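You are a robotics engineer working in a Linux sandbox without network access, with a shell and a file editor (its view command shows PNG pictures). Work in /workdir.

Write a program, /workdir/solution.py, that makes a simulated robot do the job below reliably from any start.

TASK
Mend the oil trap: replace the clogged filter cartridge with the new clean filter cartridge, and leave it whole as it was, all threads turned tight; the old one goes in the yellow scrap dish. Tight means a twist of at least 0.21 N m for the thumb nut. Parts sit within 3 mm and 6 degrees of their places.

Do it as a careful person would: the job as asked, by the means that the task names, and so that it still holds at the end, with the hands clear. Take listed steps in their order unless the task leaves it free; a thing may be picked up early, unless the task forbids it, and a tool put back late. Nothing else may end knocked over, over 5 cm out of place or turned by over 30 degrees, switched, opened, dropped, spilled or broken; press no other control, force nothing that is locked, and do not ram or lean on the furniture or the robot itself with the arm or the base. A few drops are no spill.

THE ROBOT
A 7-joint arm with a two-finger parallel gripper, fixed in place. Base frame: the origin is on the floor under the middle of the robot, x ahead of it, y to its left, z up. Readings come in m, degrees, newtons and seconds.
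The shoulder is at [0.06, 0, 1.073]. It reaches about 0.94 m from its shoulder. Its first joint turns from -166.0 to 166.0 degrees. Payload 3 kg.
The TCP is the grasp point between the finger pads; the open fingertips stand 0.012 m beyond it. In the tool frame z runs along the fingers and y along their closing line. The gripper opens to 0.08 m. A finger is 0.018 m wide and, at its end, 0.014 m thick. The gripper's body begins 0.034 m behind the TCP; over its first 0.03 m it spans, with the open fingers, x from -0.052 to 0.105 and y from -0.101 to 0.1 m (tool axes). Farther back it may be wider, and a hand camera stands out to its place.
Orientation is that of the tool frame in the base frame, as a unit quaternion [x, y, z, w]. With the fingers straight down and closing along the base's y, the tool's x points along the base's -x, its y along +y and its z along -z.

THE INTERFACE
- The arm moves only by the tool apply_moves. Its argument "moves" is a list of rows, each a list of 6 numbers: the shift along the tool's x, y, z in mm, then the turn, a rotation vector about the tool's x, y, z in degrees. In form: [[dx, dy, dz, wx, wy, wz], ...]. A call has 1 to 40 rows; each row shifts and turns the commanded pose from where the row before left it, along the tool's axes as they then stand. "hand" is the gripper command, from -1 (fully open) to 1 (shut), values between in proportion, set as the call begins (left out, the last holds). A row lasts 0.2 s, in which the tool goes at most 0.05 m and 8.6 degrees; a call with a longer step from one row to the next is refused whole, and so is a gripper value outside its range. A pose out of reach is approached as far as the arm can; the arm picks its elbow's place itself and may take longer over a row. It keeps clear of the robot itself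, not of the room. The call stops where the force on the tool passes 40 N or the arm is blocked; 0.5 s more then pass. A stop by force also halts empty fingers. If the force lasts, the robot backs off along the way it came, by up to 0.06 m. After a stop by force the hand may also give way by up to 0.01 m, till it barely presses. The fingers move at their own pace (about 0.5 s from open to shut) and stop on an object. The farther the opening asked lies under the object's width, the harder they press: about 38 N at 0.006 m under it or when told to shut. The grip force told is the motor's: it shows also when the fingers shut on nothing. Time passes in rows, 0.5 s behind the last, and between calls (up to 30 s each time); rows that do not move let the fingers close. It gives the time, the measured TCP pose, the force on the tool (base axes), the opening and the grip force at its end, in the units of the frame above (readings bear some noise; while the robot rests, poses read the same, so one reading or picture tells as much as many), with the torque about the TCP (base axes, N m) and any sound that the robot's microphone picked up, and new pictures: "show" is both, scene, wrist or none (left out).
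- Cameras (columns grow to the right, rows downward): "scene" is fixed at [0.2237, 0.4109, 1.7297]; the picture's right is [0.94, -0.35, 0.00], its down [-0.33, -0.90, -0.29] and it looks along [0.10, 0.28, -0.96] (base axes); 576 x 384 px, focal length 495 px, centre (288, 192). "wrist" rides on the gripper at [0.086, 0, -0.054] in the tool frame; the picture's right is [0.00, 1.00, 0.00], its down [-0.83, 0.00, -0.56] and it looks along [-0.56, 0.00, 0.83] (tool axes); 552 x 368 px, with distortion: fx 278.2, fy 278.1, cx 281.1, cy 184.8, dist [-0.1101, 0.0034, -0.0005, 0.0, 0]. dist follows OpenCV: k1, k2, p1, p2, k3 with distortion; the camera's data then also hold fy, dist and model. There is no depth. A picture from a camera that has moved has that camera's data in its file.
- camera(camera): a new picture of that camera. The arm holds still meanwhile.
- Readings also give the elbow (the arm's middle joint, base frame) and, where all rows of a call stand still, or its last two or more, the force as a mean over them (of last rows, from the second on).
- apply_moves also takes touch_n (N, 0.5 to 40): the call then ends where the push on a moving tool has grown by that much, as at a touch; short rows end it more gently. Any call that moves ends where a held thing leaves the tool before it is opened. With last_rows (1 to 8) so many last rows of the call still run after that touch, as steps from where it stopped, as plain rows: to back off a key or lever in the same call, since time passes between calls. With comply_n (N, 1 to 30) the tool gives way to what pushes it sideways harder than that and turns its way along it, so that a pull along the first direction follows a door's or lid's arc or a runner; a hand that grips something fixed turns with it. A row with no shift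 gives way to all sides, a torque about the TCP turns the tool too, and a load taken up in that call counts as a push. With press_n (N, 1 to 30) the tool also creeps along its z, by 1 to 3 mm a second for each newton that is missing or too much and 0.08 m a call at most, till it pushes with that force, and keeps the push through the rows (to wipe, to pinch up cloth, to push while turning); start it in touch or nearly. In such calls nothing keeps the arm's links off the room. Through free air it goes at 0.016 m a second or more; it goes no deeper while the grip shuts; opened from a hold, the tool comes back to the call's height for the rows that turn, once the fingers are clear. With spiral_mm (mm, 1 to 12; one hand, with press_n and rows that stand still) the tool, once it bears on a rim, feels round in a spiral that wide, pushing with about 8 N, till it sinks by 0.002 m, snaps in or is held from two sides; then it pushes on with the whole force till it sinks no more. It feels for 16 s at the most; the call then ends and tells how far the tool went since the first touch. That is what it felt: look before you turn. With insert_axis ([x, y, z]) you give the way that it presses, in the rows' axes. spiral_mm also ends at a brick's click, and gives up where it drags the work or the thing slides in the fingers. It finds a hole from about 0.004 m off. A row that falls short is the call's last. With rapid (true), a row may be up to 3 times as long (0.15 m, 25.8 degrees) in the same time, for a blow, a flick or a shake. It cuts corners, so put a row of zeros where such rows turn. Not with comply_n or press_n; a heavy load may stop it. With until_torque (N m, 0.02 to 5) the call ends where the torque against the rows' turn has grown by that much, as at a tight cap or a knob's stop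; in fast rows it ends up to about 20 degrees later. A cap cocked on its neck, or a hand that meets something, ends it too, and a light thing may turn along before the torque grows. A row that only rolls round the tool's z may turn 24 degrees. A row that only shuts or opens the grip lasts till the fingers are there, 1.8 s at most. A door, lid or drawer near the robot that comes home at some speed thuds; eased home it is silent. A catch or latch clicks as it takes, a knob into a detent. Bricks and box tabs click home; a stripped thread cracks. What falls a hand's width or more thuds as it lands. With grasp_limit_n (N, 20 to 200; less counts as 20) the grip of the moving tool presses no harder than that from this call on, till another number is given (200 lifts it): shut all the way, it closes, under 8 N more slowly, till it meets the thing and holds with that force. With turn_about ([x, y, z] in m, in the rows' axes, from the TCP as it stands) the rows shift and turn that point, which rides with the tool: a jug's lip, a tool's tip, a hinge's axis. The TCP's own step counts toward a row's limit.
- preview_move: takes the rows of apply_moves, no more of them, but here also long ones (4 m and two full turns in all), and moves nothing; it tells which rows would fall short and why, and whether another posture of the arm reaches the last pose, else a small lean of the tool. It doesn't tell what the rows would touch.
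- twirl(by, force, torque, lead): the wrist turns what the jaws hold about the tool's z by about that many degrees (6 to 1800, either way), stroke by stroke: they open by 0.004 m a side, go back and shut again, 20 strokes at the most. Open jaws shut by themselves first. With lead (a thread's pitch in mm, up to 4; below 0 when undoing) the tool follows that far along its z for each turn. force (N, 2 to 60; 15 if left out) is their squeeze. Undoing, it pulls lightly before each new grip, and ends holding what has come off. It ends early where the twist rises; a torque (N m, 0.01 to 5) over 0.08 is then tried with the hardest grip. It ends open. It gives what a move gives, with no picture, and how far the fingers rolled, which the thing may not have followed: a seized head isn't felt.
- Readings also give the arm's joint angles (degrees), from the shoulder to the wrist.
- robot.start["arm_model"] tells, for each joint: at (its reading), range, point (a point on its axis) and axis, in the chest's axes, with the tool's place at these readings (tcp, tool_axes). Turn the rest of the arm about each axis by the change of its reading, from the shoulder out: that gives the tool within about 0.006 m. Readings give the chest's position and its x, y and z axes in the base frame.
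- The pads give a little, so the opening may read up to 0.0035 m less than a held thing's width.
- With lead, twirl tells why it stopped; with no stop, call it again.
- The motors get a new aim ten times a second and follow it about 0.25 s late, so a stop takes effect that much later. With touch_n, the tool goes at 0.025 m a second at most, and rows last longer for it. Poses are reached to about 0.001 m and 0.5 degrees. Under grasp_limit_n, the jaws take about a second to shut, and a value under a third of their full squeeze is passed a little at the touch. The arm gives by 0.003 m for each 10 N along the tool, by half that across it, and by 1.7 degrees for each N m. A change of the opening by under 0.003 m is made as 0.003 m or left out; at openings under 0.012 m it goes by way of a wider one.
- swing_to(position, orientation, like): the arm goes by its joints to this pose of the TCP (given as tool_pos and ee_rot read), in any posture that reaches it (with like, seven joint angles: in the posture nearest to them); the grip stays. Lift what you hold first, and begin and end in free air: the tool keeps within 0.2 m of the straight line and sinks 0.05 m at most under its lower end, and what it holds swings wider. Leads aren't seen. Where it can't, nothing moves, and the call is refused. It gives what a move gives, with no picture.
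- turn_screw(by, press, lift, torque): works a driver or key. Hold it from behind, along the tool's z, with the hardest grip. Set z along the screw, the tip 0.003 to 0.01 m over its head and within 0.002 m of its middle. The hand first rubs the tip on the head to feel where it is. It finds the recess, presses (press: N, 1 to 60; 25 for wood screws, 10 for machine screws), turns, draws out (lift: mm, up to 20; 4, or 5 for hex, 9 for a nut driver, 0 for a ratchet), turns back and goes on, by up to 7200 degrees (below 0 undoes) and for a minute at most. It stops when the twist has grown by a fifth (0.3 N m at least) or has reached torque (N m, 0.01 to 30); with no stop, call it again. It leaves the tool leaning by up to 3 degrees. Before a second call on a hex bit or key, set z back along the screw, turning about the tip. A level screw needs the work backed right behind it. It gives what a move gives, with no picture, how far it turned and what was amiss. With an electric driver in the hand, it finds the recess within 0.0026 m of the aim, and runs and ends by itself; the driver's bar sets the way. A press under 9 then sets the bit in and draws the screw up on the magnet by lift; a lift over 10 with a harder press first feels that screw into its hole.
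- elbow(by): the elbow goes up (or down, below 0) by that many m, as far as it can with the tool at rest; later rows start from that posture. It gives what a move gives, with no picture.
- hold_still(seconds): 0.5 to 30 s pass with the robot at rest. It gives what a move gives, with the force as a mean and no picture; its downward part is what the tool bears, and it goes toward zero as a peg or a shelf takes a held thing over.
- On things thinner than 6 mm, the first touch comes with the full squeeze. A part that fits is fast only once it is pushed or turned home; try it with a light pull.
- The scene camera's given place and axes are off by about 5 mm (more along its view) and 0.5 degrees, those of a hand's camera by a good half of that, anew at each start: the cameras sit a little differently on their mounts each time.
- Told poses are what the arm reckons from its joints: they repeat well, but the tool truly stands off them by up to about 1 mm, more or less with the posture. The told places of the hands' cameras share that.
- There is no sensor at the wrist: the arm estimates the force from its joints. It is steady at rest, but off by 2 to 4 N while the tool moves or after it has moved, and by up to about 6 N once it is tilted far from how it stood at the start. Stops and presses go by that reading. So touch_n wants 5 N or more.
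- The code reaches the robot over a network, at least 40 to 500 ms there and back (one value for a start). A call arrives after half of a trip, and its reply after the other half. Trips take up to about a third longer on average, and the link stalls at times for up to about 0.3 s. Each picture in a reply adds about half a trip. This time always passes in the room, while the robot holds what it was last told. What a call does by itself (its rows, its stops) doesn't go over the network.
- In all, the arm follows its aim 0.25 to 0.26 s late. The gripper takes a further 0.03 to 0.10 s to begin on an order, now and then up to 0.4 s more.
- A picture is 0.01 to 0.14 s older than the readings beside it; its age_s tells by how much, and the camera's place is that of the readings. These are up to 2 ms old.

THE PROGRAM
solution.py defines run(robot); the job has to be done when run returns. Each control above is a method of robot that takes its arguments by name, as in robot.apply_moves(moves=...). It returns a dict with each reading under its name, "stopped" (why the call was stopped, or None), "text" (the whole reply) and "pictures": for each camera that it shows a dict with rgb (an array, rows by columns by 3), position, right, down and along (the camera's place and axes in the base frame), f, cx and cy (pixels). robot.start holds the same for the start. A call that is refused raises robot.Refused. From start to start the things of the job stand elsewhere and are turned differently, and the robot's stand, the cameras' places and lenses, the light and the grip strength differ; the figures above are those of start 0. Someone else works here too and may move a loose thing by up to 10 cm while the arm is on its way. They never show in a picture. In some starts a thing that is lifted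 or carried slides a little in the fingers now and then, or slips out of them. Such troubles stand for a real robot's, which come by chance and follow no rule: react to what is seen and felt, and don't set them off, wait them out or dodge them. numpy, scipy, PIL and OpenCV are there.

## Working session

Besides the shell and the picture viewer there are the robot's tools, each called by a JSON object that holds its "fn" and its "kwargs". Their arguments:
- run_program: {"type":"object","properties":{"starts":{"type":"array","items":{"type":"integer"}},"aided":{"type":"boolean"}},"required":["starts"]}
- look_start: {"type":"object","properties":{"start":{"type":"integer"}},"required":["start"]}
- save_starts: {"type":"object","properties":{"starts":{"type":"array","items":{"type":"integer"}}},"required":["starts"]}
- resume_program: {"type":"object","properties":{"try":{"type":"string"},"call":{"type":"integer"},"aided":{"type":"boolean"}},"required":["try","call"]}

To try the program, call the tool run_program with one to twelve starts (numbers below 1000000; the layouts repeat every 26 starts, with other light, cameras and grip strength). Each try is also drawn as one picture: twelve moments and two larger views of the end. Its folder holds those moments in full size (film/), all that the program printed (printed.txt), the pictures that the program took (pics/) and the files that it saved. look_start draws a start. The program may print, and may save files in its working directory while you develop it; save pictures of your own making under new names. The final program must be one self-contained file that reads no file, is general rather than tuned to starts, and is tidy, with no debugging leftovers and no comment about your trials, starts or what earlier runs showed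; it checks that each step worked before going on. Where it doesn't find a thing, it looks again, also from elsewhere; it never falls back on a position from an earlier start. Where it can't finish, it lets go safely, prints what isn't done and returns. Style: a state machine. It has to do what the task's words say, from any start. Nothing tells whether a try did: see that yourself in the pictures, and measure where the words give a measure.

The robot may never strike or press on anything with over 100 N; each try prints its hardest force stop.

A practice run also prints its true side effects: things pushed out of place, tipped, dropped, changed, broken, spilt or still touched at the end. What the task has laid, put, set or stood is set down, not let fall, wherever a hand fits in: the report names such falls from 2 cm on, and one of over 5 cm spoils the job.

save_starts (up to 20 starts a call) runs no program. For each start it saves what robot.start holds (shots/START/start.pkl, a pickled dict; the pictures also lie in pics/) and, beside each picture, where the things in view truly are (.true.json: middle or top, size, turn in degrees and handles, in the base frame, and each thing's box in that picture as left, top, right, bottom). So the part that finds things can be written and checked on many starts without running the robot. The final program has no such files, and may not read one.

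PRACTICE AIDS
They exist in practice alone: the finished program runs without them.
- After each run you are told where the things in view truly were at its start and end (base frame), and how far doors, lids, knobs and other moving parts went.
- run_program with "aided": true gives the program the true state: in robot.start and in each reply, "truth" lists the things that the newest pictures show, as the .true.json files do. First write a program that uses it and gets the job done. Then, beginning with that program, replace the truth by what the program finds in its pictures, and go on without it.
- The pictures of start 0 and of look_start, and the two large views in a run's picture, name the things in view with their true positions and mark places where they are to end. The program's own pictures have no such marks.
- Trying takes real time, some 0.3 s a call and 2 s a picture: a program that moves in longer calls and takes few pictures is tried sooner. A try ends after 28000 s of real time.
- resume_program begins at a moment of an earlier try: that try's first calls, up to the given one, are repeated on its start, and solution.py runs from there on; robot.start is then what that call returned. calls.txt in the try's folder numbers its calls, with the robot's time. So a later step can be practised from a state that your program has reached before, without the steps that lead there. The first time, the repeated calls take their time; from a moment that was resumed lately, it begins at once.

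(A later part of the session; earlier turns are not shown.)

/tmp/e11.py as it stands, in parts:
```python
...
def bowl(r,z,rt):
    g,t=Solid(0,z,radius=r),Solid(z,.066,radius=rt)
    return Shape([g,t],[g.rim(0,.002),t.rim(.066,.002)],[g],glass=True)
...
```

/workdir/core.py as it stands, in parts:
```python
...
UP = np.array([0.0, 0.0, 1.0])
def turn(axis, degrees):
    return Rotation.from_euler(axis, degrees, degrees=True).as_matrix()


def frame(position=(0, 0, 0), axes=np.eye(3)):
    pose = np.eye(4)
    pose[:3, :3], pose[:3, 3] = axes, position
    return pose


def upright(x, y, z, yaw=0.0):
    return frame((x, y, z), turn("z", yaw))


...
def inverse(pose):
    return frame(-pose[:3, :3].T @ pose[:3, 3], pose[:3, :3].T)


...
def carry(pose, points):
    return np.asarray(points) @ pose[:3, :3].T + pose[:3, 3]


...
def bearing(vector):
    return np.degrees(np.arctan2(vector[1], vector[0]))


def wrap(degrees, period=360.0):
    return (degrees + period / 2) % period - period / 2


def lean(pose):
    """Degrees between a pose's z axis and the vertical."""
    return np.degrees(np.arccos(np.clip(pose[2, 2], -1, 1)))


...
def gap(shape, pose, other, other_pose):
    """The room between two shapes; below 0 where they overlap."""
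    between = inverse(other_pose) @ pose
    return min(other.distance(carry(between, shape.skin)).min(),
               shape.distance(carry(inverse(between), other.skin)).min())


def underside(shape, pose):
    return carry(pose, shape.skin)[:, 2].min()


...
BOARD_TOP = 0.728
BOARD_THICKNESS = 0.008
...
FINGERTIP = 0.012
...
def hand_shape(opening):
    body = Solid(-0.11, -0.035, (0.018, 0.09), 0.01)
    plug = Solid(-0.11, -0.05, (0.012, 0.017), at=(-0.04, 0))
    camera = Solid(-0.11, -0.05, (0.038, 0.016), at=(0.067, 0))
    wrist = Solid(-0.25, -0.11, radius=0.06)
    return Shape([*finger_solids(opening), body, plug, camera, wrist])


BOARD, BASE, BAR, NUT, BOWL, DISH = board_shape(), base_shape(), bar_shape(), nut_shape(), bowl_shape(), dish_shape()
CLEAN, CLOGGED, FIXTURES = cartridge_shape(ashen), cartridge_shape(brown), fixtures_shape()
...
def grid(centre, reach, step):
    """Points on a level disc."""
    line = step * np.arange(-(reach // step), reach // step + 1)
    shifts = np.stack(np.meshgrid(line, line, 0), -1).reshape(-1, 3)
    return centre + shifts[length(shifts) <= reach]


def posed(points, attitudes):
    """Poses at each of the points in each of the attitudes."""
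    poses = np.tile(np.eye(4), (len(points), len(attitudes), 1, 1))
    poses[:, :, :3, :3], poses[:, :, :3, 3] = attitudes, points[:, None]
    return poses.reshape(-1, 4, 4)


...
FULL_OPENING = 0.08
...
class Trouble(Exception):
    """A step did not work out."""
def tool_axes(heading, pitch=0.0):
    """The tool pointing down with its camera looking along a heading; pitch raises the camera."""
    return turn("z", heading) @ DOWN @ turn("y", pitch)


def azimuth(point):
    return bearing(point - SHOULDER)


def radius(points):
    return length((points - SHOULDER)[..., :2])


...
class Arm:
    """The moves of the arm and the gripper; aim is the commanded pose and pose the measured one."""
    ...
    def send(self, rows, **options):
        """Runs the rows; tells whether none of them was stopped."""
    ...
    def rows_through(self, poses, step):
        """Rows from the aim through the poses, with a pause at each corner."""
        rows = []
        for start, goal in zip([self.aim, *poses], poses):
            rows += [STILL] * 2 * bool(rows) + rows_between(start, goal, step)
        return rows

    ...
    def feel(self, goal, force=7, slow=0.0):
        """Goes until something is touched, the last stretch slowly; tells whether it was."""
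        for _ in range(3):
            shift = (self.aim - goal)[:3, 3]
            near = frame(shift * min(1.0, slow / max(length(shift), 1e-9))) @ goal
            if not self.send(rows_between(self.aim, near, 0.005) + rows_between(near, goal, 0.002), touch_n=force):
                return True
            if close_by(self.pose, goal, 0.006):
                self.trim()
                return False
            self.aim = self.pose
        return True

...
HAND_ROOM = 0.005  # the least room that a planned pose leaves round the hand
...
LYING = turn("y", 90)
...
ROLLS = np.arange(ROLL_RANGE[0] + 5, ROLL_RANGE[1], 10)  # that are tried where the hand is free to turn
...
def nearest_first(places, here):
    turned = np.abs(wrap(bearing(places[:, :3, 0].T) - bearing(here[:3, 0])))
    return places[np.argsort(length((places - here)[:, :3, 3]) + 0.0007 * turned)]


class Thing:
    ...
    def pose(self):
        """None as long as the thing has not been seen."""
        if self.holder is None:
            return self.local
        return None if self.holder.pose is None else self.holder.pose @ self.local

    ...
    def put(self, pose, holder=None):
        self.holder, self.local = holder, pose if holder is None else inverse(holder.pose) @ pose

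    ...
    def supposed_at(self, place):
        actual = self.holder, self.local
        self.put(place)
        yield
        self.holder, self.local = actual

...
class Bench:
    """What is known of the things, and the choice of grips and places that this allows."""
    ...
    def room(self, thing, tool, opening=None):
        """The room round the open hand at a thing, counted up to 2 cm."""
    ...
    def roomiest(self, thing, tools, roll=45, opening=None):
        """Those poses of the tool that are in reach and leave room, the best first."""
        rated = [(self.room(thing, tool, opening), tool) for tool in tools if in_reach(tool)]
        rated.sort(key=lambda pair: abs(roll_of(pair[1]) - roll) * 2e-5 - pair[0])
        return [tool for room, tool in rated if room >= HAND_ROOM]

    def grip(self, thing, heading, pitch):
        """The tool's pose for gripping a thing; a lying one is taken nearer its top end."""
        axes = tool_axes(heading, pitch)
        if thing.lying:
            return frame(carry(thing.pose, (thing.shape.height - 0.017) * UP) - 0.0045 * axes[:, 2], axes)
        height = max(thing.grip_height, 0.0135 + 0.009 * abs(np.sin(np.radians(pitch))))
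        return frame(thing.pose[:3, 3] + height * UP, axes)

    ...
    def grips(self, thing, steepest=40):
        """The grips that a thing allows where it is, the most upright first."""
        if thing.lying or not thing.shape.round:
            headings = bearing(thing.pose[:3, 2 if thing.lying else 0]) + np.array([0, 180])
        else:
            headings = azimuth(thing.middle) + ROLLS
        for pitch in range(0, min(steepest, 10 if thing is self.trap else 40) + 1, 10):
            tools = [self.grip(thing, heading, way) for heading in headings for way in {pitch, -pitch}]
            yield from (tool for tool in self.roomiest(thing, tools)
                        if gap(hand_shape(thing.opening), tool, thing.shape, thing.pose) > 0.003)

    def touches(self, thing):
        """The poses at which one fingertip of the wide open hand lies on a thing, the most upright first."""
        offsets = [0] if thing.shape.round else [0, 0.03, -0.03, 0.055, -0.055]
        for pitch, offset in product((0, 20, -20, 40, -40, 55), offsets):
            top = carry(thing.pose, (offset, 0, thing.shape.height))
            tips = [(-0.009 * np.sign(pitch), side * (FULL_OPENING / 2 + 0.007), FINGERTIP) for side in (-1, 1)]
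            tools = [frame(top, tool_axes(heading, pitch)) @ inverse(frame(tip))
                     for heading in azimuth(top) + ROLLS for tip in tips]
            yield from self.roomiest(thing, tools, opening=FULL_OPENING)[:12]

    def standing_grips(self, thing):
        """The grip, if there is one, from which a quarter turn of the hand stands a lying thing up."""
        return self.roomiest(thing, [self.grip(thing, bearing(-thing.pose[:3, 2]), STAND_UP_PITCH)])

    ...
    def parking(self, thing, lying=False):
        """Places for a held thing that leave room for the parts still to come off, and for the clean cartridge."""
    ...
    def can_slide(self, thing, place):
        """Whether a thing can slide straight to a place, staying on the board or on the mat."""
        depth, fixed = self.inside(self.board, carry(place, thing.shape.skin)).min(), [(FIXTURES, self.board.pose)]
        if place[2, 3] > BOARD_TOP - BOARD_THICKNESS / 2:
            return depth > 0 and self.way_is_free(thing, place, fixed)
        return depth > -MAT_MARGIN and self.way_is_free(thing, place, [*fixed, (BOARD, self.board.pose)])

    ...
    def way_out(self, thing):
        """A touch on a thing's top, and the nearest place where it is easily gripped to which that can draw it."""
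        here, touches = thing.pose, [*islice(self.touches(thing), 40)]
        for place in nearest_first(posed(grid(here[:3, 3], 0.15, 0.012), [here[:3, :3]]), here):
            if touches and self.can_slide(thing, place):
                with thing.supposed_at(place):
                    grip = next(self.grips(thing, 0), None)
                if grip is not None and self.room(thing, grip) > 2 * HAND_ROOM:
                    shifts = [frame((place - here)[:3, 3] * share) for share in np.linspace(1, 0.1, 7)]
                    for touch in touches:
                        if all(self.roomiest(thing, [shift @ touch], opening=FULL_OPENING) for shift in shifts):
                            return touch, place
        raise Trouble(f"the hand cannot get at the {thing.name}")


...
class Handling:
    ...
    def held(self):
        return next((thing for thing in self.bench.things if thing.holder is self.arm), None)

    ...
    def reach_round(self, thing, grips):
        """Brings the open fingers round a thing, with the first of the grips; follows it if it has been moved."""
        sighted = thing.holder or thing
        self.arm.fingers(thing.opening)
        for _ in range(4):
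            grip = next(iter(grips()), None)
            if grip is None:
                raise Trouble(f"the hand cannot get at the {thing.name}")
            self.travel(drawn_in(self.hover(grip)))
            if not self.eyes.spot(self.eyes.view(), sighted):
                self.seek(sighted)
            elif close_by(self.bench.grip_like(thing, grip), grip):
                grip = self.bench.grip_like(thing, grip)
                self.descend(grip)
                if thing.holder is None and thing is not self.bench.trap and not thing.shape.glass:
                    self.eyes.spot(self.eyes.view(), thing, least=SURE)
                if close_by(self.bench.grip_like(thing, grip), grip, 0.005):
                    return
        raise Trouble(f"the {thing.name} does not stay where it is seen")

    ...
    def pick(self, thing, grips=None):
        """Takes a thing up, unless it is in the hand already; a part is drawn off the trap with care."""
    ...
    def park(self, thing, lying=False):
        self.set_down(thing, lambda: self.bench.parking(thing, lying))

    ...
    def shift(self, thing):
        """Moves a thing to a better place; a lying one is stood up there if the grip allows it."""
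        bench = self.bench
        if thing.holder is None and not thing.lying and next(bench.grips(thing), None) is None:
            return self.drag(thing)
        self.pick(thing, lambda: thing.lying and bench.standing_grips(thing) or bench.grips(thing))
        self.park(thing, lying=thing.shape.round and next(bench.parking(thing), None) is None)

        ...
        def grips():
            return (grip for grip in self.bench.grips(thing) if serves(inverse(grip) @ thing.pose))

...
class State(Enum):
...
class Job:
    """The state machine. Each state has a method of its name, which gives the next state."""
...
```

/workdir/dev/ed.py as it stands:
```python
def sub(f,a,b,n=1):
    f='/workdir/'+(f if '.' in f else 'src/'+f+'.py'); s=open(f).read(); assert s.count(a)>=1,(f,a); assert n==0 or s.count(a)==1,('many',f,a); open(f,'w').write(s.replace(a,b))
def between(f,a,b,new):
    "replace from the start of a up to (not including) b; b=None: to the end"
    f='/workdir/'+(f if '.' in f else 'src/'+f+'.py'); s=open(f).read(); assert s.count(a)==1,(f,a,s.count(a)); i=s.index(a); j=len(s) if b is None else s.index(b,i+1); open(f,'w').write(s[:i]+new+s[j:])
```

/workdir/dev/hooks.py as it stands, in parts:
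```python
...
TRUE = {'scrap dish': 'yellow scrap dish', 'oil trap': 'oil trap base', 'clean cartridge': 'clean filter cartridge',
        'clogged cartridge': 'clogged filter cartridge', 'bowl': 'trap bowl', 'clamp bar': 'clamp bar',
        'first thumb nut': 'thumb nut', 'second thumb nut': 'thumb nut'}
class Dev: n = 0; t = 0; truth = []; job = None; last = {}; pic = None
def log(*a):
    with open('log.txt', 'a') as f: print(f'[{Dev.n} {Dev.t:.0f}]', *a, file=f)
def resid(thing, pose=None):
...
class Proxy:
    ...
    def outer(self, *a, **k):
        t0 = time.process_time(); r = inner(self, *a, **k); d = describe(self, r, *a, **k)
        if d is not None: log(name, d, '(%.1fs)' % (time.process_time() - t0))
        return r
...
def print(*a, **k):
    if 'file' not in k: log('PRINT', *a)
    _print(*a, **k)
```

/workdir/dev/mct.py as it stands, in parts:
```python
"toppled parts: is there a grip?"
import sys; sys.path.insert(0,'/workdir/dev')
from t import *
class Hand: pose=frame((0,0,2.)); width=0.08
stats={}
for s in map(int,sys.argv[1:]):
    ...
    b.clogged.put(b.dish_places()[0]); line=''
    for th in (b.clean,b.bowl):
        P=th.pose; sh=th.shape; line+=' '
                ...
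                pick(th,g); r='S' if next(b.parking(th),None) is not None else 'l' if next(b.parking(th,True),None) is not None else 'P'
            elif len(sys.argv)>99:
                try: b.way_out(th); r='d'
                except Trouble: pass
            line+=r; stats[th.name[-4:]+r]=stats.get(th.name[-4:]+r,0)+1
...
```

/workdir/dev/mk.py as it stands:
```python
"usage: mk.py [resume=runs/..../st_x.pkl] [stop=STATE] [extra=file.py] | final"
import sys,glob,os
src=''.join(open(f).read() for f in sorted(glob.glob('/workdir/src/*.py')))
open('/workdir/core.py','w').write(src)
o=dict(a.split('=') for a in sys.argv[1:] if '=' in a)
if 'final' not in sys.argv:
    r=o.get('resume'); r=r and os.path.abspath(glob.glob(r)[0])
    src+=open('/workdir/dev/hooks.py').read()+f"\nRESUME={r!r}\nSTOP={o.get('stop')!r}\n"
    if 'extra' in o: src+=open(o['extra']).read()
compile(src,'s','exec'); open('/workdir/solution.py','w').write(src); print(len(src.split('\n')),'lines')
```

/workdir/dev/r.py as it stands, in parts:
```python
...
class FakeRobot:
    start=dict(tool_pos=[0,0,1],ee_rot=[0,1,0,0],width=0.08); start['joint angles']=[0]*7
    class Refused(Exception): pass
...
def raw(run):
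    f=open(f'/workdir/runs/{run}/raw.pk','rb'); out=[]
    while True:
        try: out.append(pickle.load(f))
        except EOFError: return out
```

```bash
cd /workdir && cat > /tmp/e5.py <<'E'
import sys; sys.path.insert(0,'/workdir/dev')
from ed import *
between('f_bench','    def touches','    def standing_grips','''    def touches(self, thing):
        """The poses at which one fingertip of the wide open hand lies on a thing, the most upright first."""
        offsets = [0] if thing.shape.round else [0, 0.03, -0.03, 0.055, -0.055]
        for pitch, offset in product((0, 20, -20, 40, -40, 55), offsets):
            top, headings = carry(thing.pose, (offset, 0, thing.shape.height)), azimuth(thing.middle) + ROLLS
            if thing.lying:
                top = thing.middle + thing.shape.span * UP
                headings = bearing(thing.pose[:3, 2]) + np.arange(0, 360, 180 if pitch else 10)
            tips = [(-0.009 * np.sign(pitch), side * (FULL_OPENING / 2 + 0.007), FINGERTIP) for side in (-1, 1)]
            tools = [frame(top, tool_axes(heading, pitch)) @ inverse(frame(tip)) for heading in headings for tip in tips]
            yield from self.roomiest(thing, tools, opening=FULL_OPENING)[:12]

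''')
sub('f_bench','''        if place[2, 3] > BOARD_TOP - BOARD_THICKNESS / 2:''','''        if underside(thing.shape, place) > BOARD_TOP - BOARD_THICKNESS / 2:''')
sub('f_bench','''        """A touch on a thing's top, and the nearest place where it is easily gripped to which that can draw it."""
        here, touches = thing.pose, [*islice(self.touches(thing), 40)]
        for place in nearest_first(posed(grid(here[:3, 3], 0.15, 0.012), [here[:3, :3]]), here):
''','''        """A touch on a thing's top, and the nearest place where it is easily gripped to which that can draw it.
        A lying thing is drawn lengthways, so that it does not roll."""
        here, touches = thing.pose, [*islice(self.touches(thing), 40)]
        points = grid(here[:3, 3], 0.15, 0.012)
        if thing.lying:
            points = carry(here, np.outer(np.arange(-0.15, 0.15, 0.012), UP))
        for place in nearest_first(posed(points, [here[:3, :3]]), here):
''')
sub('h_hand','if thing.holder is None and not thing.lying and next(','if thing.holder is None and next(')
sub('h_hand','        for _ in range(3):\n            if serves','        for _ in range(4):\n            if serves')
E
python3 /tmp/e5.py; sed -i 's/elif len(sys.argv)>99:/else:/' dev/mct.py
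(timeout 570 python3 dev/mct.py 1 5 7 9 > /tmp/m1.txt 2>&1 & timeout 570 python3 dev/mct.py 24 12 20 22 > /tmp/m2.txt 2>&1; wait); cat /tmp/m1.txt /tmp/m2.txt; ls runs/041_start33/st_19* runs/041_start24/st_1[56]*
```

```text
1  llllld.Sddllllllll XXdd....dSSSSSdddd
5  llXX....XXlXXXSSSl d.....ddSSSSSSSSSS
7  .XXX....XXX..XXXX. lllllllllSSSSlSSSl
9  llXXX....XXllSSSSl d.....ddl.dSSSSSSS
{'idgel': 22, 'idged': 3, 'idgeS': 8, 'bowlX': 2, 'bowld': 14, 'bowlS': 29, 'idgeX': 22, 'bowll': 12}
24  llllllllllllSSSSSl d...ddlll..SSSSSSd
12  dX...XXllldSSSSlll ....d..SSllSSSSSdd
20  llllllllllllSSSSSl Sd...d...dSSlSSSSS
22  dXddPdXXdSSSllSSSS .....dlllSSSSSSSd.
{'idgel': 34, 'idgeS': 21, 'bowld': 12, 'bowll': 9, 'bowlS': 28, 'idged': 7, 'idgeX': 6, 'idgeP': 1}
runs/041_start24/st_156_FIT_CLEAN.pkl
runs/041_start24/st_165_RECOVER.pkl
runs/041_start33/st_190_FIT_BOWL.pkl
runs/041_start33/st_197_RECOVER.pkl
```

```bash
cd /workdir && sed -e 's/except Trouble: pass/except Trouble: dbg(b,th,a)/' -e 's/for th in (b.clean,b.bowl):/for th in (b.clean,):/' -e "s/^stats={}/stats={}; exec(open('\/tmp\/dbg.py').read())/" dev/mct.py > /tmp/mct2.py && cat > /tmp/dbg.py <<'E'
def dbg(b,th,a):
    here=th.pose; T=list(islice(b.touches(th),40)); row=''
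    for d in np.arange(-0.15,0.15,0.012):
        p=here@frame(d*UP)
        if not b.can_slide(th,p): row+='-'; continue
        with th.supposed_at(p): g=next(b.grips(th,0),None); g2=next(b.grips(th),None)
        row+='n' if g2 is None else 'p' if g is None else 'r' if b.room(th,g)<=0.01 else 'G'
    print(a,'r%.2f'%radius(th.middle),'in trap',(carry(inverse(b.trap.pose),th.middle)*1e3).round()[:2],'dir',round(wrap(a-bearing(b.trap.pose[:3,0]))),'touches',len(T),row,'peg %.0f'%(1e3*gap(th.shape,here,FIXTURES,b.board.pose)))
E
(timeout 570 python3 /tmp/mct2.py 5 12 > /tmp/m1.txt 2>&1 & timeout 570 python3 /tmp/mct2.py 7 > /tmp/m2.txt 2>&1; wait); cat /tmp/m1.txt /tmp/m2.txt
```

```text
40 r0.78 in trap [134. -17.] dir 68 touches 16 --nnpprnnnnnnnnnnpnpp---- peg 8
60 r0.78 in trap [119. -13.] dir 88 touches 14 ------------------------n peg 13
160 r0.72 in trap [ 74. -63.] dir -172 touches 19 ---------r--------nnn---- peg 49
180 r0.71 in trap [ 79. -78.] dir -152 touches 17 ---------nnnnn----------- peg 46
220 r0.69 in trap [101. -98.] dir -112 touches 20 npnnnnnnnnprpnnnn-------- peg 28
240 r0.69 in trap [ 116. -101.] dir -92 touches 15 --------nnpnnnn---------- peg 19
260 r0.70 in trap [131. -99.] dir -72 touches 15 -------nnnnnnnp---------- peg 14
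5  llXX....XXlXXXSSSl
20 r0.74 in trap [ 92. -71.] dir 62 touches 14 --nnnnr------------------ peg 55
100 r0.70 in trap [ 37. -82.] dir 142 touches 23 ----------rnn------------ peg 26
120 r0.68 in trap [ 30. -96.] dir 162 touches 18 ---------rppnnnnnnn------ peg 11
12  dX...XXllldSSSSlll
{'idgel': 10, 'idgeX': 10, 'idgeS': 7, 'idged': 2}
20 r0.70 in trap [-107.   30.] dir 15 touches 17 ------nnprrnn------------ peg 149
40 r0.71 in trap [-114.   44.] dir 35 touches 12 -------rnpnnn----------pp peg 121
60 r0.72 in trap [-125.   55.] dir 55 touches 12 -------rrnnnnnnnnnnpppppp peg 115
160 r0.69 in trap [-190.   37.] dir 155 touches 15 -------nnnnnnn----------- peg 149
180 r0.67 in trap [-194.   23.] dir 175 touches 12 --------rnnnnnnn--------- peg 201
200 r0.66 in trap [-192.    7.] dir -165 touches 19 -------rppnn------------- peg 169
260 r0.63 in trap [-161.  -24.] dir -105 touches 17 --------nnnnn------------ peg 216
280 r0.64 in trap [-146.  -25.] dir -85 touches 12 -------rppnnnnnnn-------- peg 215
300 r0.65 in trap [-131.  -21.] dir -65 touches 12 --------nnnnnnnnnp------- peg 174
320 r0.66 in trap [-119.  -12.] dir -45 touches 13 ------------------------- peg 159
7  .XXX....XXX..XXXX.
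{'idgeX': 10}
```

```bash
cd /workdir && cat > /tmp/e6.py <<'E'
import sys; sys.path.insert(0,'/workdir/dev')
from ed import *
sub('f_bench','np.arange(-0.15, 0.15, 0.012), UP','np.arange(-0.15, 0.15, 0.008), UP')
sub('f_bench','''                    grip = next(self.grips(thing, 0), None)
                if grip is not None and self.room(thing, grip) > 2 * HAND_ROOM:
''','''                    room = max((self.room(thing, grip) for grip in self.grips(thing, 40 * thing.lying)), default=0)
                if room > (1.4 if thing.lying else 2) * HAND_ROOM:
''')
sub('f_bench','''            tools = [frame(top, tool_axes(heading, pitch)) @ inverse(frame(tip)) for heading in headings for tip in tips]
''','''            tools = [frame(top, tool_axes(heading, pitch)) @ inverse(frame(tip))
                     for heading in headings for tip in tips]
''')
sub('f_bench',"if thing.lying else 0]) + np.array([0, 180])","if thing.lying else 0]) + np.array([0, 180])")
E
python3 /tmp/e6.py; (timeout 400 python3 dev/mct.py 5 9 > /tmp/m1.txt 2>&1 & timeout 400 python3 dev/mct.py 7 12 > /tmp/m2.txt 2>&1; wait); cat /tmp/m1.txt /tmp/m2.txt; python3 dev/mk.py resume='runs/041_start33/st_197_RECOVER.pkl' stop=FIT_BAR; sed -n 196,199p runs/041_start33/calls.txt | cut -c1-140
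```

```text
5  lldX....XXldXdSSSl d.....ddSSSSSSSSSS
9  llddX....XdllSSSSl d.....ddl.dSSSSSSS
{'idgel': 9, 'idged': 6, 'idgeX': 6, 'idgeS': 7, 'bowld': 7, 'bowlS': 17, 'bowll': 1}
7  .ddd....XdX..XddX. lllllllllSSSSlSSSl
12  dd...ddllldSSSSlll ....d..SSllSSSSSdd
{'idged': 11, 'idgeX': 4, 'bowll': 13, 'bowlS': 14, 'idgel': 6, 'idgeS': 4, 'bowld': 3}
2017 lines
196 451.7 s apply_moves
197 453.6 s apply_moves
198 455.1 s apply_moves
199 456.2 s apply_moves
```

{"fn": "resume_program", "kwargs": {"try": "041_start33", "call": 197, "aided": true}}

```text
start 33: the program ran to its end; ended at 669 s after 86 calls; force stops 0; side effects: trap bowl on the floor; picture: runs/042_start33/film.png
truly, at the start (base frame, m): oil trap base middle [0.365, 0.655, 0.787], turned 5.0 degrees; clean filter cartridge middle [0.527, 0.696, 0.753], turned 139.0 degrees; trap bowl middle [0.365, 0.655, 0.788], turned 5.0 degrees; clamp bar middle [0.365, 0.655, 0.827], turned 5.0 degrees; thumb nut middle [0.309, 0.65, 0.84], turned 5.0 degrees; thumb nut middle [0.421, 0.66, 0.84], turned 5.0 degrees; clogged filter cartridge middle [0.365, 0.655, 0.78], turned 5.0 degrees; yellow scrap dish top [0.16, 0.773, 0.732], turned 3.0 degrees
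truly, at the end (base frame, m): oil trap base middle [0.366, 0.655, 0.787], turned 5.0 degrees; clean filter cartridge middle [0.366, 0.655, 0.78], turned 117.0 degrees; clamp bar middle [0.404, 0.5, 0.726], turned -179.0 degrees; thumb nut middle [0.132, 0.641, 0.735], turned -128.0 degrees; thumb nut middle [0.484, 0.58, 0.735], turned 142.0 degrees; clogged filter cartridge middle [0.161, 0.771, 0.757], turned 23.0 degrees; yellow scrap dish top [0.16, 0.774, 0.732], turned 2.0 degrees; parts board middle [0.353, 0.701, 0.727], turned 3.0 degrees; yellow toner plug middle [0.684, 0.742, 0.726], turned -180.0 degrees
Trying to fit the bowl: the arm did not get where it was sent (stopped in row 30: the held thing left the tool; the commanded pose is now the measured one).
Trying to fit the bowl: the fingers have missed the bowl.
Trying to fit the bowl: the fingers have missed the bowl.
Trying to fit the bowl: the fingers have missed the bowl.
Trying to fit the bowl: the fingers have missed the bowl.
Not done: fit the bowl; fit the clamp bar; screw on the thumb nuts; tighten the thumb nuts; put the trap back; check the work.
calls 283 sim 669s real 244s cpu 24s
```

```bash
cd /workdir && W=175 dev/lg 042_start33 197 232 all
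```

```text
[197 0] ===== RECOVER
[198 455] !! TRUE bowl at rest [52.7 37.3 -4. 90. ] [0.235, 0.618, 0.757] 90 -56.0
[198 455] . apply 1 [0. 0. 0. 0. 0. 0.] {'hand': -0.92, gl: 200} -> [181.8 581.3 905.6] F [-0.8, 0.6, 1.1] w 0.0766
[199 456] . apply 1 [0. 0. 0. 0. 0. 0.] {} -> [181.8 581.3 905.6] F [-0.8, 0.7, 1.0] w 0.0766
[200 458] . apply 6 [ 79.3 38.4 -104.7 -0.1 0.1 44.8] {} -> [ 163.3 492.1 1009.6] F [-1.7, 3.4, 0.3] w 0.0766
[201 458] spot bowl 1.01 [0.2, 0.27, 1.01] err [ 2.3 -0.5 0. ] tilt 90.0/90
[202 465] !! TRUE bowl at rest [-2.3 0.5 -0. -0. ] [0.235, 0.618, 0.757] 90 -56.0
[202 465] . apply 14 [ -4.9 -181.2 -0.1 -0.1 0.2 -105.9] {} -> [ 327.7 623.9 1009.5] F [-2.5, 2.6, 0.3] w 0.0766
[203 465] spot bowl 0.72 [0.72, 0.71] err [-0.3 0.7 -0. ] tilt 90.0/90
[203 465] seek bowl err [-0.3 0.7 -0. ] tilt 90.0/90
[204 467] . apply 2 [0. 0. 0. 0. 0. 0.] {'touch_n': 22} -> [ 327.7 623.9 1009.3] F [-2.7, 2.4, 0.7] w 0.0766
[204 467] ===== FIT_BOWL
[205 468] . apply 1 [0. 0. 0. 0. 0. 0.] {'hand': -0.92, gl: 200} -> [ 327.7 623.9 1009.3] F [-2.8, 2.4, 0.7] w 0.0766
[206 473] . apply 19 [-24.8 52.7 129.6 0.5 -0.3 150.6] {} -> [247.6 627.8 880.2] F [-1.8, 0.8, 0.7] w 0.0766
[207 473] spot bowl 1.13 [1.13] err [ 0.1 -0.3 -0. ] tilt 90.0/90
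[208 475] . apply 1 [ 0.1 -1.3 0. 0. 0. 0.2] {} -> [248.1 626.7 880.6] F [-1.8, 1.4, 0.7] w 0.0766
[209 481] . apply 25 [ -0.1 -0.2 118.9 -0. 0. 0.1] {'touch_n': 11} -> [248.3 627. 760.4] F [1.3, 2.0, -1.4] w 0.0766
[210 482] . apply 1 [0. 0. 0. 0. 0. 0.] {'hand': 1.0, gl: 25} -> [248.3 627. 760.5] F [1.3, 2.0, -1.5] w 0.0559
[210 482] clasp bowl w 0.0559 err [0.8 0.2 1. ] tilt 90.0/90 tool-err [-0.8 -0.3 -1. ] local [49.1 0.1 3.5]
[211 491] . apply 29 [ 10.9 41.2 -139.3 -0. -0. -177.1] {} -> [200.1 581.7 899.1] F [-0.5, -0.1, 0.9] w 0.0559
[212 491] see_held bowl True [] err [ 0.1 -0.2 0.7] tilt 90.2/90 tool-err [-0.1 0.2 -0.7] local [49.1 0.1 3.5]
[213 493] . apply 1 [ 0. -0.2 0. -0.2 -0.1 -0.2] {} -> [199.8 582.4 899.4] F [-0.6, 0.2, 0.3] w 0.0559
[214 500] . apply 36 [ -0.1 0.1 148. 0.1 -0. 0.1] {'touch_n': 7} -> [199.8 582.6 760.7] F [-1.7, 1.3, 0.5] w 0.0559 ["stopped in row 34: the force on the tool changed by as mu
[214 500] lower bowl above 0.3 err [-0.3 -0.2 1.2] tilt 90.1/90 tool-err [-0.4 0. -1.2] local [49.1 0.1 3.5]
[215 502] . apply 1 [0. 0. 0. 0. 0. 0.] {'hand': -0.92, gl: 200} -> [199.8 582.6 760.7] F [-1.6, 1.5, 0.0] w 0.0769
[216 504] . apply 7 [ 0.2 0.3 -119.4 0. 0. 0. ] {} -> [199.8 581.8 879.8] F [-0.7, 0.6, 1.2] w 0.0769
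[217 504] spot bowl 1.18 [1.18] err [ 0.4 -0.2 -0. ] tilt 90.0/90
[217 504] let_go bowl err [ 0.4 -0.2 -0. ] tilt 90.0/90
[218 506] . apply 1 [0. 0. 0. 0. 0. 0.] {'hand': -0.92, gl: 200} -> [199.8 581.9 879.7] F [-0.6, 0.7, 1.2] w 0.0769
[219 513] . apply 27 [ -0.2 1.1 -3. 43.1 -28.3 172.9] {} -> [199.3 580.1 882.9] F [1.9, -0.3, 1.1] w 0.0769
[220 513] spot bowl 1.26 [1.26] err [ 0.6 0.8 -0. ] tilt 90.0/90
[221 515] . apply 1 [-0.5 1.2 0.3 0.2 -0.1 0.1] {} -> [199.4 581.5 882.8] F [1.9, -0.2, 0.7] w 0.0769
[222 521] . apply 26 [ 57.2 0. 107.6 0.2 -0.1 0. ] {'touch_n': 11} -> [198.9 581.2 760.9] F [1.2, -0.6, 1.1] w 0.0769
[223 522] . apply 1 [0. 0. 0. 0. 0. 0.] {'hand': 1.0, gl: 25} -> [198.9 581.2 761.1] F [1.5, -0.5, 1.8] w 0.0561
[223 522] clasp bowl w 0.0561 err [ 0.8 -0.5 1. ] tilt 90.0/90 tool-err [-0.8 -0.8 -0.7] local [-43.4 -0.1 27.8]
[224 530] !! TRUE bowl in hand [-169.7 7.6 -35.3 115.6] [0.126, 0.67, 0.767] 116 139.0
[224 530] !! TRUE first nut at rest [-3. 2.6 2.5 19. ] [0.131, 0.644, 0.738] 19 -129.0
[224 530] . apply 30 [ -70.8 0.1 -142.2 26.2 90. -86.4] {} -> [200.5 594.4 919.2] F [0.5, 0.6, 2.1] w 0.0426 ['heard: thud', 'stopped in row 30: the held thing left the tool; 
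[224 530] PRINT Trying to fit the bowl: the arm did not get where it was sent (stopped in row 30: the held thing left the tool; the commanded pose is now the measured one).
[224 530] ===== RECOVER
[225 531] !! TRUE bowl at rest [-443.3 60.8 -12. 90. ] [-0.24, 0.652, 0.749] 90 179.0
[225 531] . apply 1 [0. 0. 0. 0. 0. 0.] {'hand': -0.92, gl: 200} -> [200.4 594.1 919.3] F [0.7, 0.0, 3.3] w 0.0769
[226 532] !! TRUE bowl at rest [-722.3 -545.2 -714. 99. ] [-0.519, 0.046, 0.047] 99 22.0
[226 532] . apply 1 [0. 0. 0. 0. 0. 0.] {} -> [200.4 594.1 919.3] F [0.8, 0.0, 3.3] w 0.0769 ['heard: thud, thud']
[227 536] !! TRUE bowl at rest [-1143.3 -34.2 -732. 90. ] [-0.94, 0.557, 0.029] 90 -78.0
[227 536] . apply 15 [112.5 40. -33.6 -26.7 -62.3 44.1] {} -> [ 182. 503.5 1009.6] F [-1.2, 1.5, 0.4] w 0.0769 ['heard: thud']
[228 536] spot bowl 0.79 [0.22, 0.0, 0.79] err [1042.8 -106.5 720. ] tilt 90.0/90
[229 542] !! TRUE bowl at rest [-1132.8 497.5 -720. 0. ] [-1.043, 1.01, 0.029] 90 -82.0
[229 542] . apply 16 [ -24.5 -15.8 -0.2 -0.1 0.1 -120.3] {} -> [ 176.2 538.7 1009.5] F [-0.1, 2.2, -0.5] w 0.0769
[230 542] spot bowl 0.73 [0.0, 0.73] err [1143.6 -481.3 720. ] tilt 90.0/90
[231 545] !! TRUE bowl at rest [-1245.3 416.8 -732. 90. ] [-1.042, 1.008, 0.029] 90 98.0
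[231 545] . apply 4 [127.5 -35. -0.4 0.1 0.1 10.4] {} -> [ 293.1 600.9 1009.9] F [-1.2, -1.0, 1.0] w 0.0769
[232 545] spot bowl 0.00 [0.26, 0.02, 0.21] err [1245.3 -416.8 732. ] tilt 0.0/90
```

```bash
cd /workdir; ls runs/041_start25/st_*BOWL* && cat > /tmp/x1.py <<'E'

def fit_bowl(self):
    h,b,arm=self.handling,self.bench,self.arm; bowl=b.bowl
    go=Arm.go
    def stepwise(s,*poses,step=0.035):
        if h.held is bowl and abs(lean(poses[-1])-lean(s.aim))>20:
            rows=s.rows_through(poses,step)
            for k in range(0,len(rows),8):
                ok=s.send(rows[k:k+8]); o=self.robot.camera(camera='wrist'); log('STEP',k,ok,'pitch %.0f'%np.degrees(np.arcsin(s.pose[2,0])),'w',s.width,'grip',s.reading['grip_force'],resid(bowl))
                if not ok: raise RuntimeError('lost')
            return go(s,poses[-1])
        return go(s,*poses,step=step)
    Arm.go=stepwise
    for cycle in range(3):
        h.pick(bowl,lambda:b.roomiest(bowl,[b.grip(bowl,azimuth(bowl.middle)+r,62) for r in ROLLS]))
        x=inverse(bowl.local)[:3,1]; bowl.local=bowl.local@upright(0,0,0,bearing(x)-90)
        if next(b.parking(bowl,True),None) is None: bowl.local=bowl.local@upright(0,0,0,180)
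        h.park(bowl,True); log('LAID')
        h.shift(bowl); log('STOOD',lean(bowl.pose))
    return State.DONE
Job.fit_bowl=fit_bowl
E
python3 dev/mk.py resume='runs/041_start25/st_*_FIT_BOWL.pkl' extra=/tmp/x1.py
```

```text
runs/041_start25/st_132_LIFT_BOWL.pkl
runs/041_start25/st_180_FIT_BOWL.pkl
2038 lines
```

{"fn": "resume_program", "kwargs": {"try": "041_start25", "call": 180, "aided": true}}

```text
start 25: the program ran to its end; ended at 623 s after 140 calls; force stops 0; side effects: none; picture: runs/043_start25/film.png
truly, at the start (base frame, m): oil trap base middle [0.261, 0.606, 0.787], turned 34.0 degrees; clean filter cartridge middle [0.488, 0.582, 0.753], turned -1.0 degrees; trap bowl middle [0.261, 0.606, 0.788], turned 34.0 degrees; clamp bar middle [0.261, 0.606, 0.827], turned 34.0 degrees; thumb nut middle [0.214, 0.575, 0.84], turned 34.0 degrees; thumb nut middle [0.308, 0.637, 0.84], turned 34.0 degrees; clogged filter cartridge middle [0.261, 0.606, 0.78], turned 34.0 degrees; yellow scrap dish top [0.061, 0.729, 0.732], turned 1.0 degrees
truly, at the end (base frame, m): oil trap base middle [0.262, 0.606, 0.787], turned 33.0 degrees; clean filter cartridge middle [0.262, 0.606, 0.78], turned 76.0 degrees; trap bowl middle [0.093, 0.58, 0.761], turned 30.0 degrees; clamp bar middle [0.233, 0.731, 0.734], turned 45.0 degrees; thumb nut middle [0.352, 0.53, 0.735], turned 169.0 degrees; thumb nut middle [0.034, 0.519, 0.735], turned -63.0 degrees; clogged filter cartridge middle [0.064, 0.729, 0.757], turned 51.0 degrees; yellow scrap dish top [0.061, 0.729, 0.732], turned 1.0 degrees; scrap dish middle [0.061, 0.729, 0.74], turned 1.0 degrees; parts board middle [0.252, 0.651, 0.727], turned 1.0 degrees; purple face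 towel middle [-0.176, 0.75, 0.743], its own corners [[-0.254, 0.678, 0.728], [-0.097, 0.672, 0.739], [-0.105, 0.814, 0.753], [-0.232, 0.766, 0.763]], 29% lying open; white towel dish middle [-0.175, 0.75, 0.74], turned 0.0 degrees; oil trap leaflet middle [0.285, 0.973, 0.853], turned -3.0 degrees
calls 320 sim 622s real 269s cpu 24s
```

```bash
cd /workdir && grep "STEP\|clasp\|lower\|LAID\|STOOD\|TRUE" runs/043_start25/log.txt | sed 's/ local.*//; s/err \[[^]]*\] tilt/tilt/' | cut -c1-120 | head -44; python3 - <<'E'
exec(open('/workdir/dev/r.py').read())
for n,name,kw,o in raw('042_start33'):
    if n in (223,224): print(n,o['text'][:60].replace('\n',' '),o['joint angles'],o['grip_force'],o['moment'],[l for l in o['text'].split('\n') if 'stopped' in l or 'heard' in l]); 
    if n==224: R=Rotation.from_quat(o['ee_rot']).as_matrix(); print(R.round(2)); print(np.array(kw['moves']).round(1)[[0,4,5,6,7,20,29]])
E
```

```text
[187 390] clasp bowl w 0.0571 tilt 0.0/0 tool-err [-0.3 -0.  -0.6]
[189 398] STEP 0 True pitch 59 w 0.0571 grip 24.6 tilt 3.0/3 tool-err [-0.5  0.  -0.9]
[191 400] STEP 8 True pitch 38 w 0.0571 grip 25.5 tilt 24.4/25 tool-err [-0.7 -0.3 -0.3]
[193 403] STEP 16 True pitch 16 w 0.0571 grip 24.8 tilt 46.1/46 tool-err [ 0.1 -0.3 -0.9]
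[195 406] STEP 24 True pitch -6 w 0.0571 grip 25.8 tilt 68.2/68 tool-err [ 0.  -0.5  0.1]
[197 408] STEP 32 True pitch -28 w 0.0571 grip 25.2 tilt 89.9/90 tool-err [-0.6 -0.1 -0.4]
[201 418] lower bowl above -0.1 tilt 89.8/90 tool-err [-0.3  0.   0.1]
[203 421] !! TRUE bowl at rest [-1.6 -7.7  0.   0. ] [0.091, 0.582, 0.757] 90 -90.0
[204 421] LAID
[210 434] clasp bowl w 0.0567 tilt 90.0/90 tool-err [-1.   0.1  0.5]
[212 436] STEP 0 True pitch -22 w 0.0567 grip 25.2 tilt 84.2/84 tool-err [-0.6  0.1  0.2]
[214 439] STEP 8 True pitch -1 w 0.0567 grip 25.2 tilt 62.4/62 tool-err [-1.4 -0.1 -0.3]
[216 442] STEP 16 True pitch 21 w 0.0567 grip 25.2 tilt 40.9/41 tool-err [-1.4 -0.4  0.1]
[218 444] STEP 24 True pitch 42 w 0.0567 grip 24.9 tilt 19.3/19 tool-err [-0.7  0.5 -0.3]
[220 446] STEP 32 True pitch 62 w 0.0567 grip 25.0 tilt 0.3/0 tool-err [-0.7  0.4  0.2]
[224 457] lower bowl above -0.7 tilt 0.4/0 tool-err [-0.7 -0.4  0.1]
[228 461] STOOD 0.0
[234 472] clasp bowl w 0.0563 tilt 0.0/0 tool-err [0.  0.3 0. ]
[236 479] STEP 0 True pitch 57 w 0.0563 grip 24.6 tilt 5.3/5 tool-err [ 0.1 -0.   0.3]
[238 483] STEP 8 True pitch 34 w 0.0563 grip 24.9 tilt 27.5/28 tool-err [-0.4  0.4 -0.4]
[240 486] STEP 16 True pitch 13 w 0.0563 grip 24.6 tilt 49.0/49 tool-err [-0.4  0.3 -0.5]
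[242 489] STEP 24 True pitch -9 w 0.0563 grip 25.3 tilt 71.0/71 tool-err [-0.3 -0.2 -0.1]
[244 491] STEP 32 True pitch -28 w 0.0563 grip 25.0 tilt 90.1/90 tool-err [-0.6 -0.1  0. ]
[248 501] lower bowl above -0.9 tilt 90.0/90 tool-err [-0.   0.2 -0.1]
[251 504] LAID
[257 516] clasp bowl w 0.0559 tilt 90.0/90 tool-err [-1.2 -0.1 -0.5]
[259 519] STEP 0 True pitch -23 w 0.0559 grip 24.0 tilt 84.7/85 tool-err [-0.9  0.  -0.4]
[261 522] STEP 8 True pitch -1 w 0.0559 grip 24.6 tilt 62.6/63 tool-err [-1.4  0.1  0.2]
[263 524] STEP 16 True pitch 21 w 0.0559 grip 24.7 tilt 40.7/41 tool-err [-0.9 -0.1 -0.5]
[265 527] STEP 24 True pitch 43 w 0.0559 grip 24.5 tilt 19.0/19 tool-err [-1.3  0.3 -0.4]
[267 529] STEP 32 True pitch 62 w 0.0559 grip 23.8 tilt 0.1/1 tool-err [-0.7  0.1  0.2]
[271 539] lower bowl above -0.7 tilt 0.4/0 tool-err [-0.9  0.9 -0. ]
[274 543] STOOD 0.0
[280 554] clasp bowl w 0.0563 tilt 0.0/0 tool-err [-0.1 -0.5 -0.3]
[282 561] STEP 0 True pitch 57 w 0.0563 grip 24.9 tilt 5.2/5 tool-err [-1.2 -0.  -0.6]
[284 564] STEP 8 True pitch 35 w 0.0563 grip 25.7 tilt 27.1/27 tool-err [ 0.2  0.1 -1.2]
[286 566] STEP 16 True pitch 13 w 0.0563 grip 25.2 tilt 48.9/49 tool-err [-0.5  0.4 -0.4]
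[288 569] STEP 24 True pitch -9 w 0.0563 grip 24.8 tilt 70.9/71 tool-err [-0.8 -0.6 -0.5]
[290 571] STEP 32 True pitch -28 w 0.0563 grip 25.4 tilt 90.3/90 tool-err [-0.3 -0.2 -1. ]
[294 581] lower bowl above -0.3 tilt 90.0/90 tool-err [-0.3 -0.4 -0.6]
[297 584] LAID
[303 596] clasp bowl w 0.0563 tilt 90.0/90 tool-err [-0.7 -0.6  0.3]
[305 599] STEP 0 True pitch -22 w 0.0563 grip 24.5 tilt 84.4/85 tool-err [-1.2 -0.2 -0.2]
[307 602] STEP 8 True pitch -1 w 0.0563 grip 24.8 tilt 62.7/63 tool-err [-1.1 -0.3 -0.4]
223 time_s: 522.3 tool_pos: [0.1989, 0.5812, 0.7611] ee_rot: [-0 [113.8, 45.0, -34.8, 124.2, -14.6, 1.8, 74.9] 23.7 [-0.23, 0.1, 0.17] []
224 time_s: 529.8 tool_pos: [0.2005, 0.5944, 0.9192] ee_rot: [0. [96.8, 52.9, -11.0, 68.4, -31.4, 107.3, -40.2] 0.0 [-0.17, 0.02, 0.16] ['heard: thud', 'stopped in row 30: the held thing left the tool; the commanded pose is now the measured one']
[[ 0.3  -0.76  0.58]
 [-0.35 -0.65 -0.67]
 [ 0.89 -0.   -0.46]]
[[-16.4  -0.  -30.9   0.    0.    0. ]
 [  0.    0.    0.    0.    0.    0. ]
 [  0.    0.    0.    0.    0.    0. ]
 [ -0.7   0.4  -0.5  -1.8   3.7  -3.7]
 [ -0.6   0.4  -0.6  -1.6   3.7  -3.9]
 [ -0.1  -0.1  -0.9   1.8   3.8  -3.7]
 [  0.5  -0.4  -0.7   3.6   3.8  -2.1]]
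```

```bash
cd /workdir; cat > /tmp/e7.py <<'E'
import sys; sys.path.insert(0,'/workdir/dev')
from ed import *
sub('f_bench','''            return frame(carry(thing.pose, (thing.shape.height - 0.017) * UP) - 0.0045 * axes[:, 2], axes)
''','''            above_axis = max(0.003, 0.0235 - thing.shape.span)
            return frame(carry(thing.pose, (thing.shape.height - 0.017) * UP) - above_axis * axes[:, 2], axes)
''')
sub('f_bench','''a lying one is taken nearer its top end."""''','''a lying one is taken near its top end, with the fingertips higher
        than the board's peg."""''')
E
python3 /tmp/e7.py; python3 dev/mk.py resume='runs/041_start33/st_197_RECOVER.pkl' stop=FIT_NUTS
```

```text
2019 lines
```

{"fn": "resume_program", "kwargs": {"try": "041_start33", "call": 197, "aided": true}}

```text
start 33: the program ran to its end; ended at 608 s after 66 calls; force stops 0; side effects: none; picture: runs/044_start33/film.png
truly, at the start (base frame, m): oil trap base middle [0.365, 0.655, 0.787], turned 5.0 degrees; clean filter cartridge middle [0.527, 0.696, 0.753], turned 139.0 degrees; trap bowl middle [0.365, 0.655, 0.788], turned 5.0 degrees; clamp bar middle [0.365, 0.655, 0.827], turned 5.0 degrees; thumb nut middle [0.309, 0.65, 0.84], turned 5.0 degrees; thumb nut middle [0.421, 0.66, 0.84], turned 5.0 degrees; clogged filter cartridge middle [0.365, 0.655, 0.78], turned 5.0 degrees; yellow scrap dish top [0.16, 0.773, 0.732], turned 3.0 degrees
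truly, at the end (base frame, m): oil trap base middle [0.366, 0.655, 0.787], turned 5.0 degrees; clean filter cartridge middle [0.366, 0.655, 0.78], turned 117.0 degrees; trap bowl middle [0.366, 0.654, 0.788], turned -51.0 degrees; clamp bar middle [0.366, 0.655, 0.827], turned 5.0 degrees; thumb nut middle [0.484, 0.58, 0.735], turned 142.0 degrees; clogged filter cartridge middle [0.161, 0.771, 0.757], turned 23.0 degrees; parts board middle [0.353, 0.701, 0.727], turned 3.0 degrees; scrap dish middle [0.16, 0.773, 0.74], turned 3.0 degrees; oil trap leaflet middle [0.428, 1.005, 0.853], turned -7.0 degrees; yellow toner plug middle [0.684, 0.742, 0.726], turned -180.0 degrees; yellow toner plug middle [0.706, 0.802, 0.726], turned 180.0 degrees; purple toner plug middle [0.727, 0.742, 0.726], turned -180.0 degrees; purple toner plug middle [0.748, 0.802, 0.726], turned 180.0 degrees; red toner plug middle [0.769, 0.742, 0.726], turned -180.0 degrees
calls 263 sim 608s real 179s cpu 10s
```

```bash
cd /workdir; cat > /tmp/e8.py <<'E'
import sys; sys.path.insert(0,'/workdir/dev')
from ed import *
sub('f_bench','above_axis = max(0.003, 0.0235 - thing.shape.span)','above_axis = 0.0025 if abs(pitch) > 5 else max(0.0025, 0.0235 - thing.shape.span)')
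sub('f_bench','''a lying one is taken near its top end, with the fingertips higher
        than the board's peg."""''','''a lying one is taken near its top end, by the upright hand with
        the fingertips higher than the board's peg."""''')
E
python3 /tmp/e8.py; python3 - <<'E'
exec(open('/workdir/dev/r.py').read())
P=frame((0.3,0.6,0.757),turn('z',60)@LYING)@frame(-BOWL.middle); b=Bench(); b.bowl.put(P)
print([round(1e3*gap(hand_shape(b.bowl.opening),b.grip(b.bowl,240,p),BOWL,P),1) for p in (-40,-28,-10,0,10,20)])
E
python3 dev/mk.py resume='runs/041_start24/st_165_RECOVER.pkl' stop=FIT_BOWL
```

```text
[np.float64(7.2), np.float64(6.2), np.float64(7.0), np.float64(8.5), np.float64(3.1), np.float64(-3.3)]
2019 lines
```

{"fn": "resume_program", "kwargs": {"try": "041_start24", "call": 165, "aided": true}}

```text
start 24: the program ran to its end; ended at 473 s after 52 calls; force stops 0; side effects: none; picture: runs/045_start24/film.png
truly, at the start (base frame, m): oil trap base middle [0.242, 0.685, 0.787], turned -19.0 degrees; clean filter cartridge middle [0.44, 0.648, 0.753], turned 71.0 degrees; trap bowl middle [0.242, 0.685, 0.788], turned -19.0 degrees; clamp bar middle [0.242, 0.685, 0.827], turned -19.0 degrees; thumb nut middle [0.19, 0.704, 0.84], turned -19.0 degrees; thumb nut middle [0.295, 0.666, 0.84], turned -19.0 degrees; clogged filter cartridge middle [0.242, 0.685, 0.78], turned -19.0 degrees; yellow scrap dish top [0.047, 0.793, 0.732], turned 0.0 degrees
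truly, at the end (base frame, m): oil trap base middle [0.243, 0.685, 0.787], turned -19.0 degrees; clean filter cartridge middle [0.243, 0.685, 0.78], turned -178.0 degrees; trap bowl middle [0.107, 0.612, 0.761], turned 2.0 degrees; clamp bar middle [0.247, 0.512, 0.726], turned 0.0 degrees; thumb nut middle [0.015, 0.592, 0.735], turned -124.0 degrees; thumb nut middle [0.217, 0.592, 0.735], turned 47.0 degrees; clogged filter cartridge middle [0.048, 0.794, 0.757], turned -2.0 degrees; parts board middle [0.236, 0.712, 0.727], turned 0.0 degrees; scrap dish middle [0.047, 0.793, 0.74], turned 0.0 degrees; oil trap leaflet middle [0.254, 1.029, 0.853], turned 6.0 degrees; yellow toner plug middle [0.584, 0.742, 0.726], turned -180.0 degrees; yellow toner plug middle [0.605, 0.802, 0.726], turned -180.0 degrees; purple toner plug middle [0.627, 0.742, 0.726], turned -180.0 degrees; purple toner plug middle [0.648, 0.802, 0.726], turned -180.0 degrees
calls 217 sim 473s real 158s cpu 11s
```

```bash
cd /workdir; cat > dev/drop.py <<'E'

RNG=np.random.default_rng(SEED); DROPPED=set(); _go=Arm.go
def go(s,*poses,step=0.035):
    job=Dev.job; held=job.handling.held
    if held and held is not job.bench.trap and not held.lying and (held.name,job.step) not in DROPPED and job.state is job.step:
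        rows=s.rows_through(poses,step)
        if len(rows)>6:
            DROPPED.add((held.name,job.step)); k=int(RNG.integers(3,len(rows)-1)); a=RNG.uniform(0,6.28); t=RNG.uniform(0,7)
            tilt=[0,0,0,t*np.cos(a),t*np.sin(a),0]
            s.send(rows[:k]+[tilt]*2); s.send(rows[k:k+2],hand=-1); self_=job.robot.hold_still(seconds=1); job.robot.camera(camera='scene')
            log('DROPPED',held.name,'tilt %.0f'%(2*t),'over',(carry(inverse(job.bench.trap.pose),held.middle)*1e3).round(),'-> ',[( (carry(inverse(job.bench.trap.pose),t['centre'])*1e3).round(),t['tilt']) for t in Dev.truth if t['name']==TRUE[held.name]])
            s.send([[-x for x in tilt]]*2); raise Trouble('let go on purpose')
    return _go(s,*poses,step=step)
Arm.go=go
E
mkdrop(){ (echo; echo "SEED=$2"; cat dev/drop.py) > /tmp/x2.py; python3 dev/mk.py resume="runs/$1/st_*_LIFT_BAR.pkl" stop=FIT_NUTS extra=/tmp/x2.py; ls runs/$1/st_*_LIFT_BAR.pkl; }; declare -f mkdrop > dev/mkdrop.sh; mkdrop 041_start25 1
```

```text
2035 lines
runs/041_start25/st_118_LIFT_BAR.pkl
```

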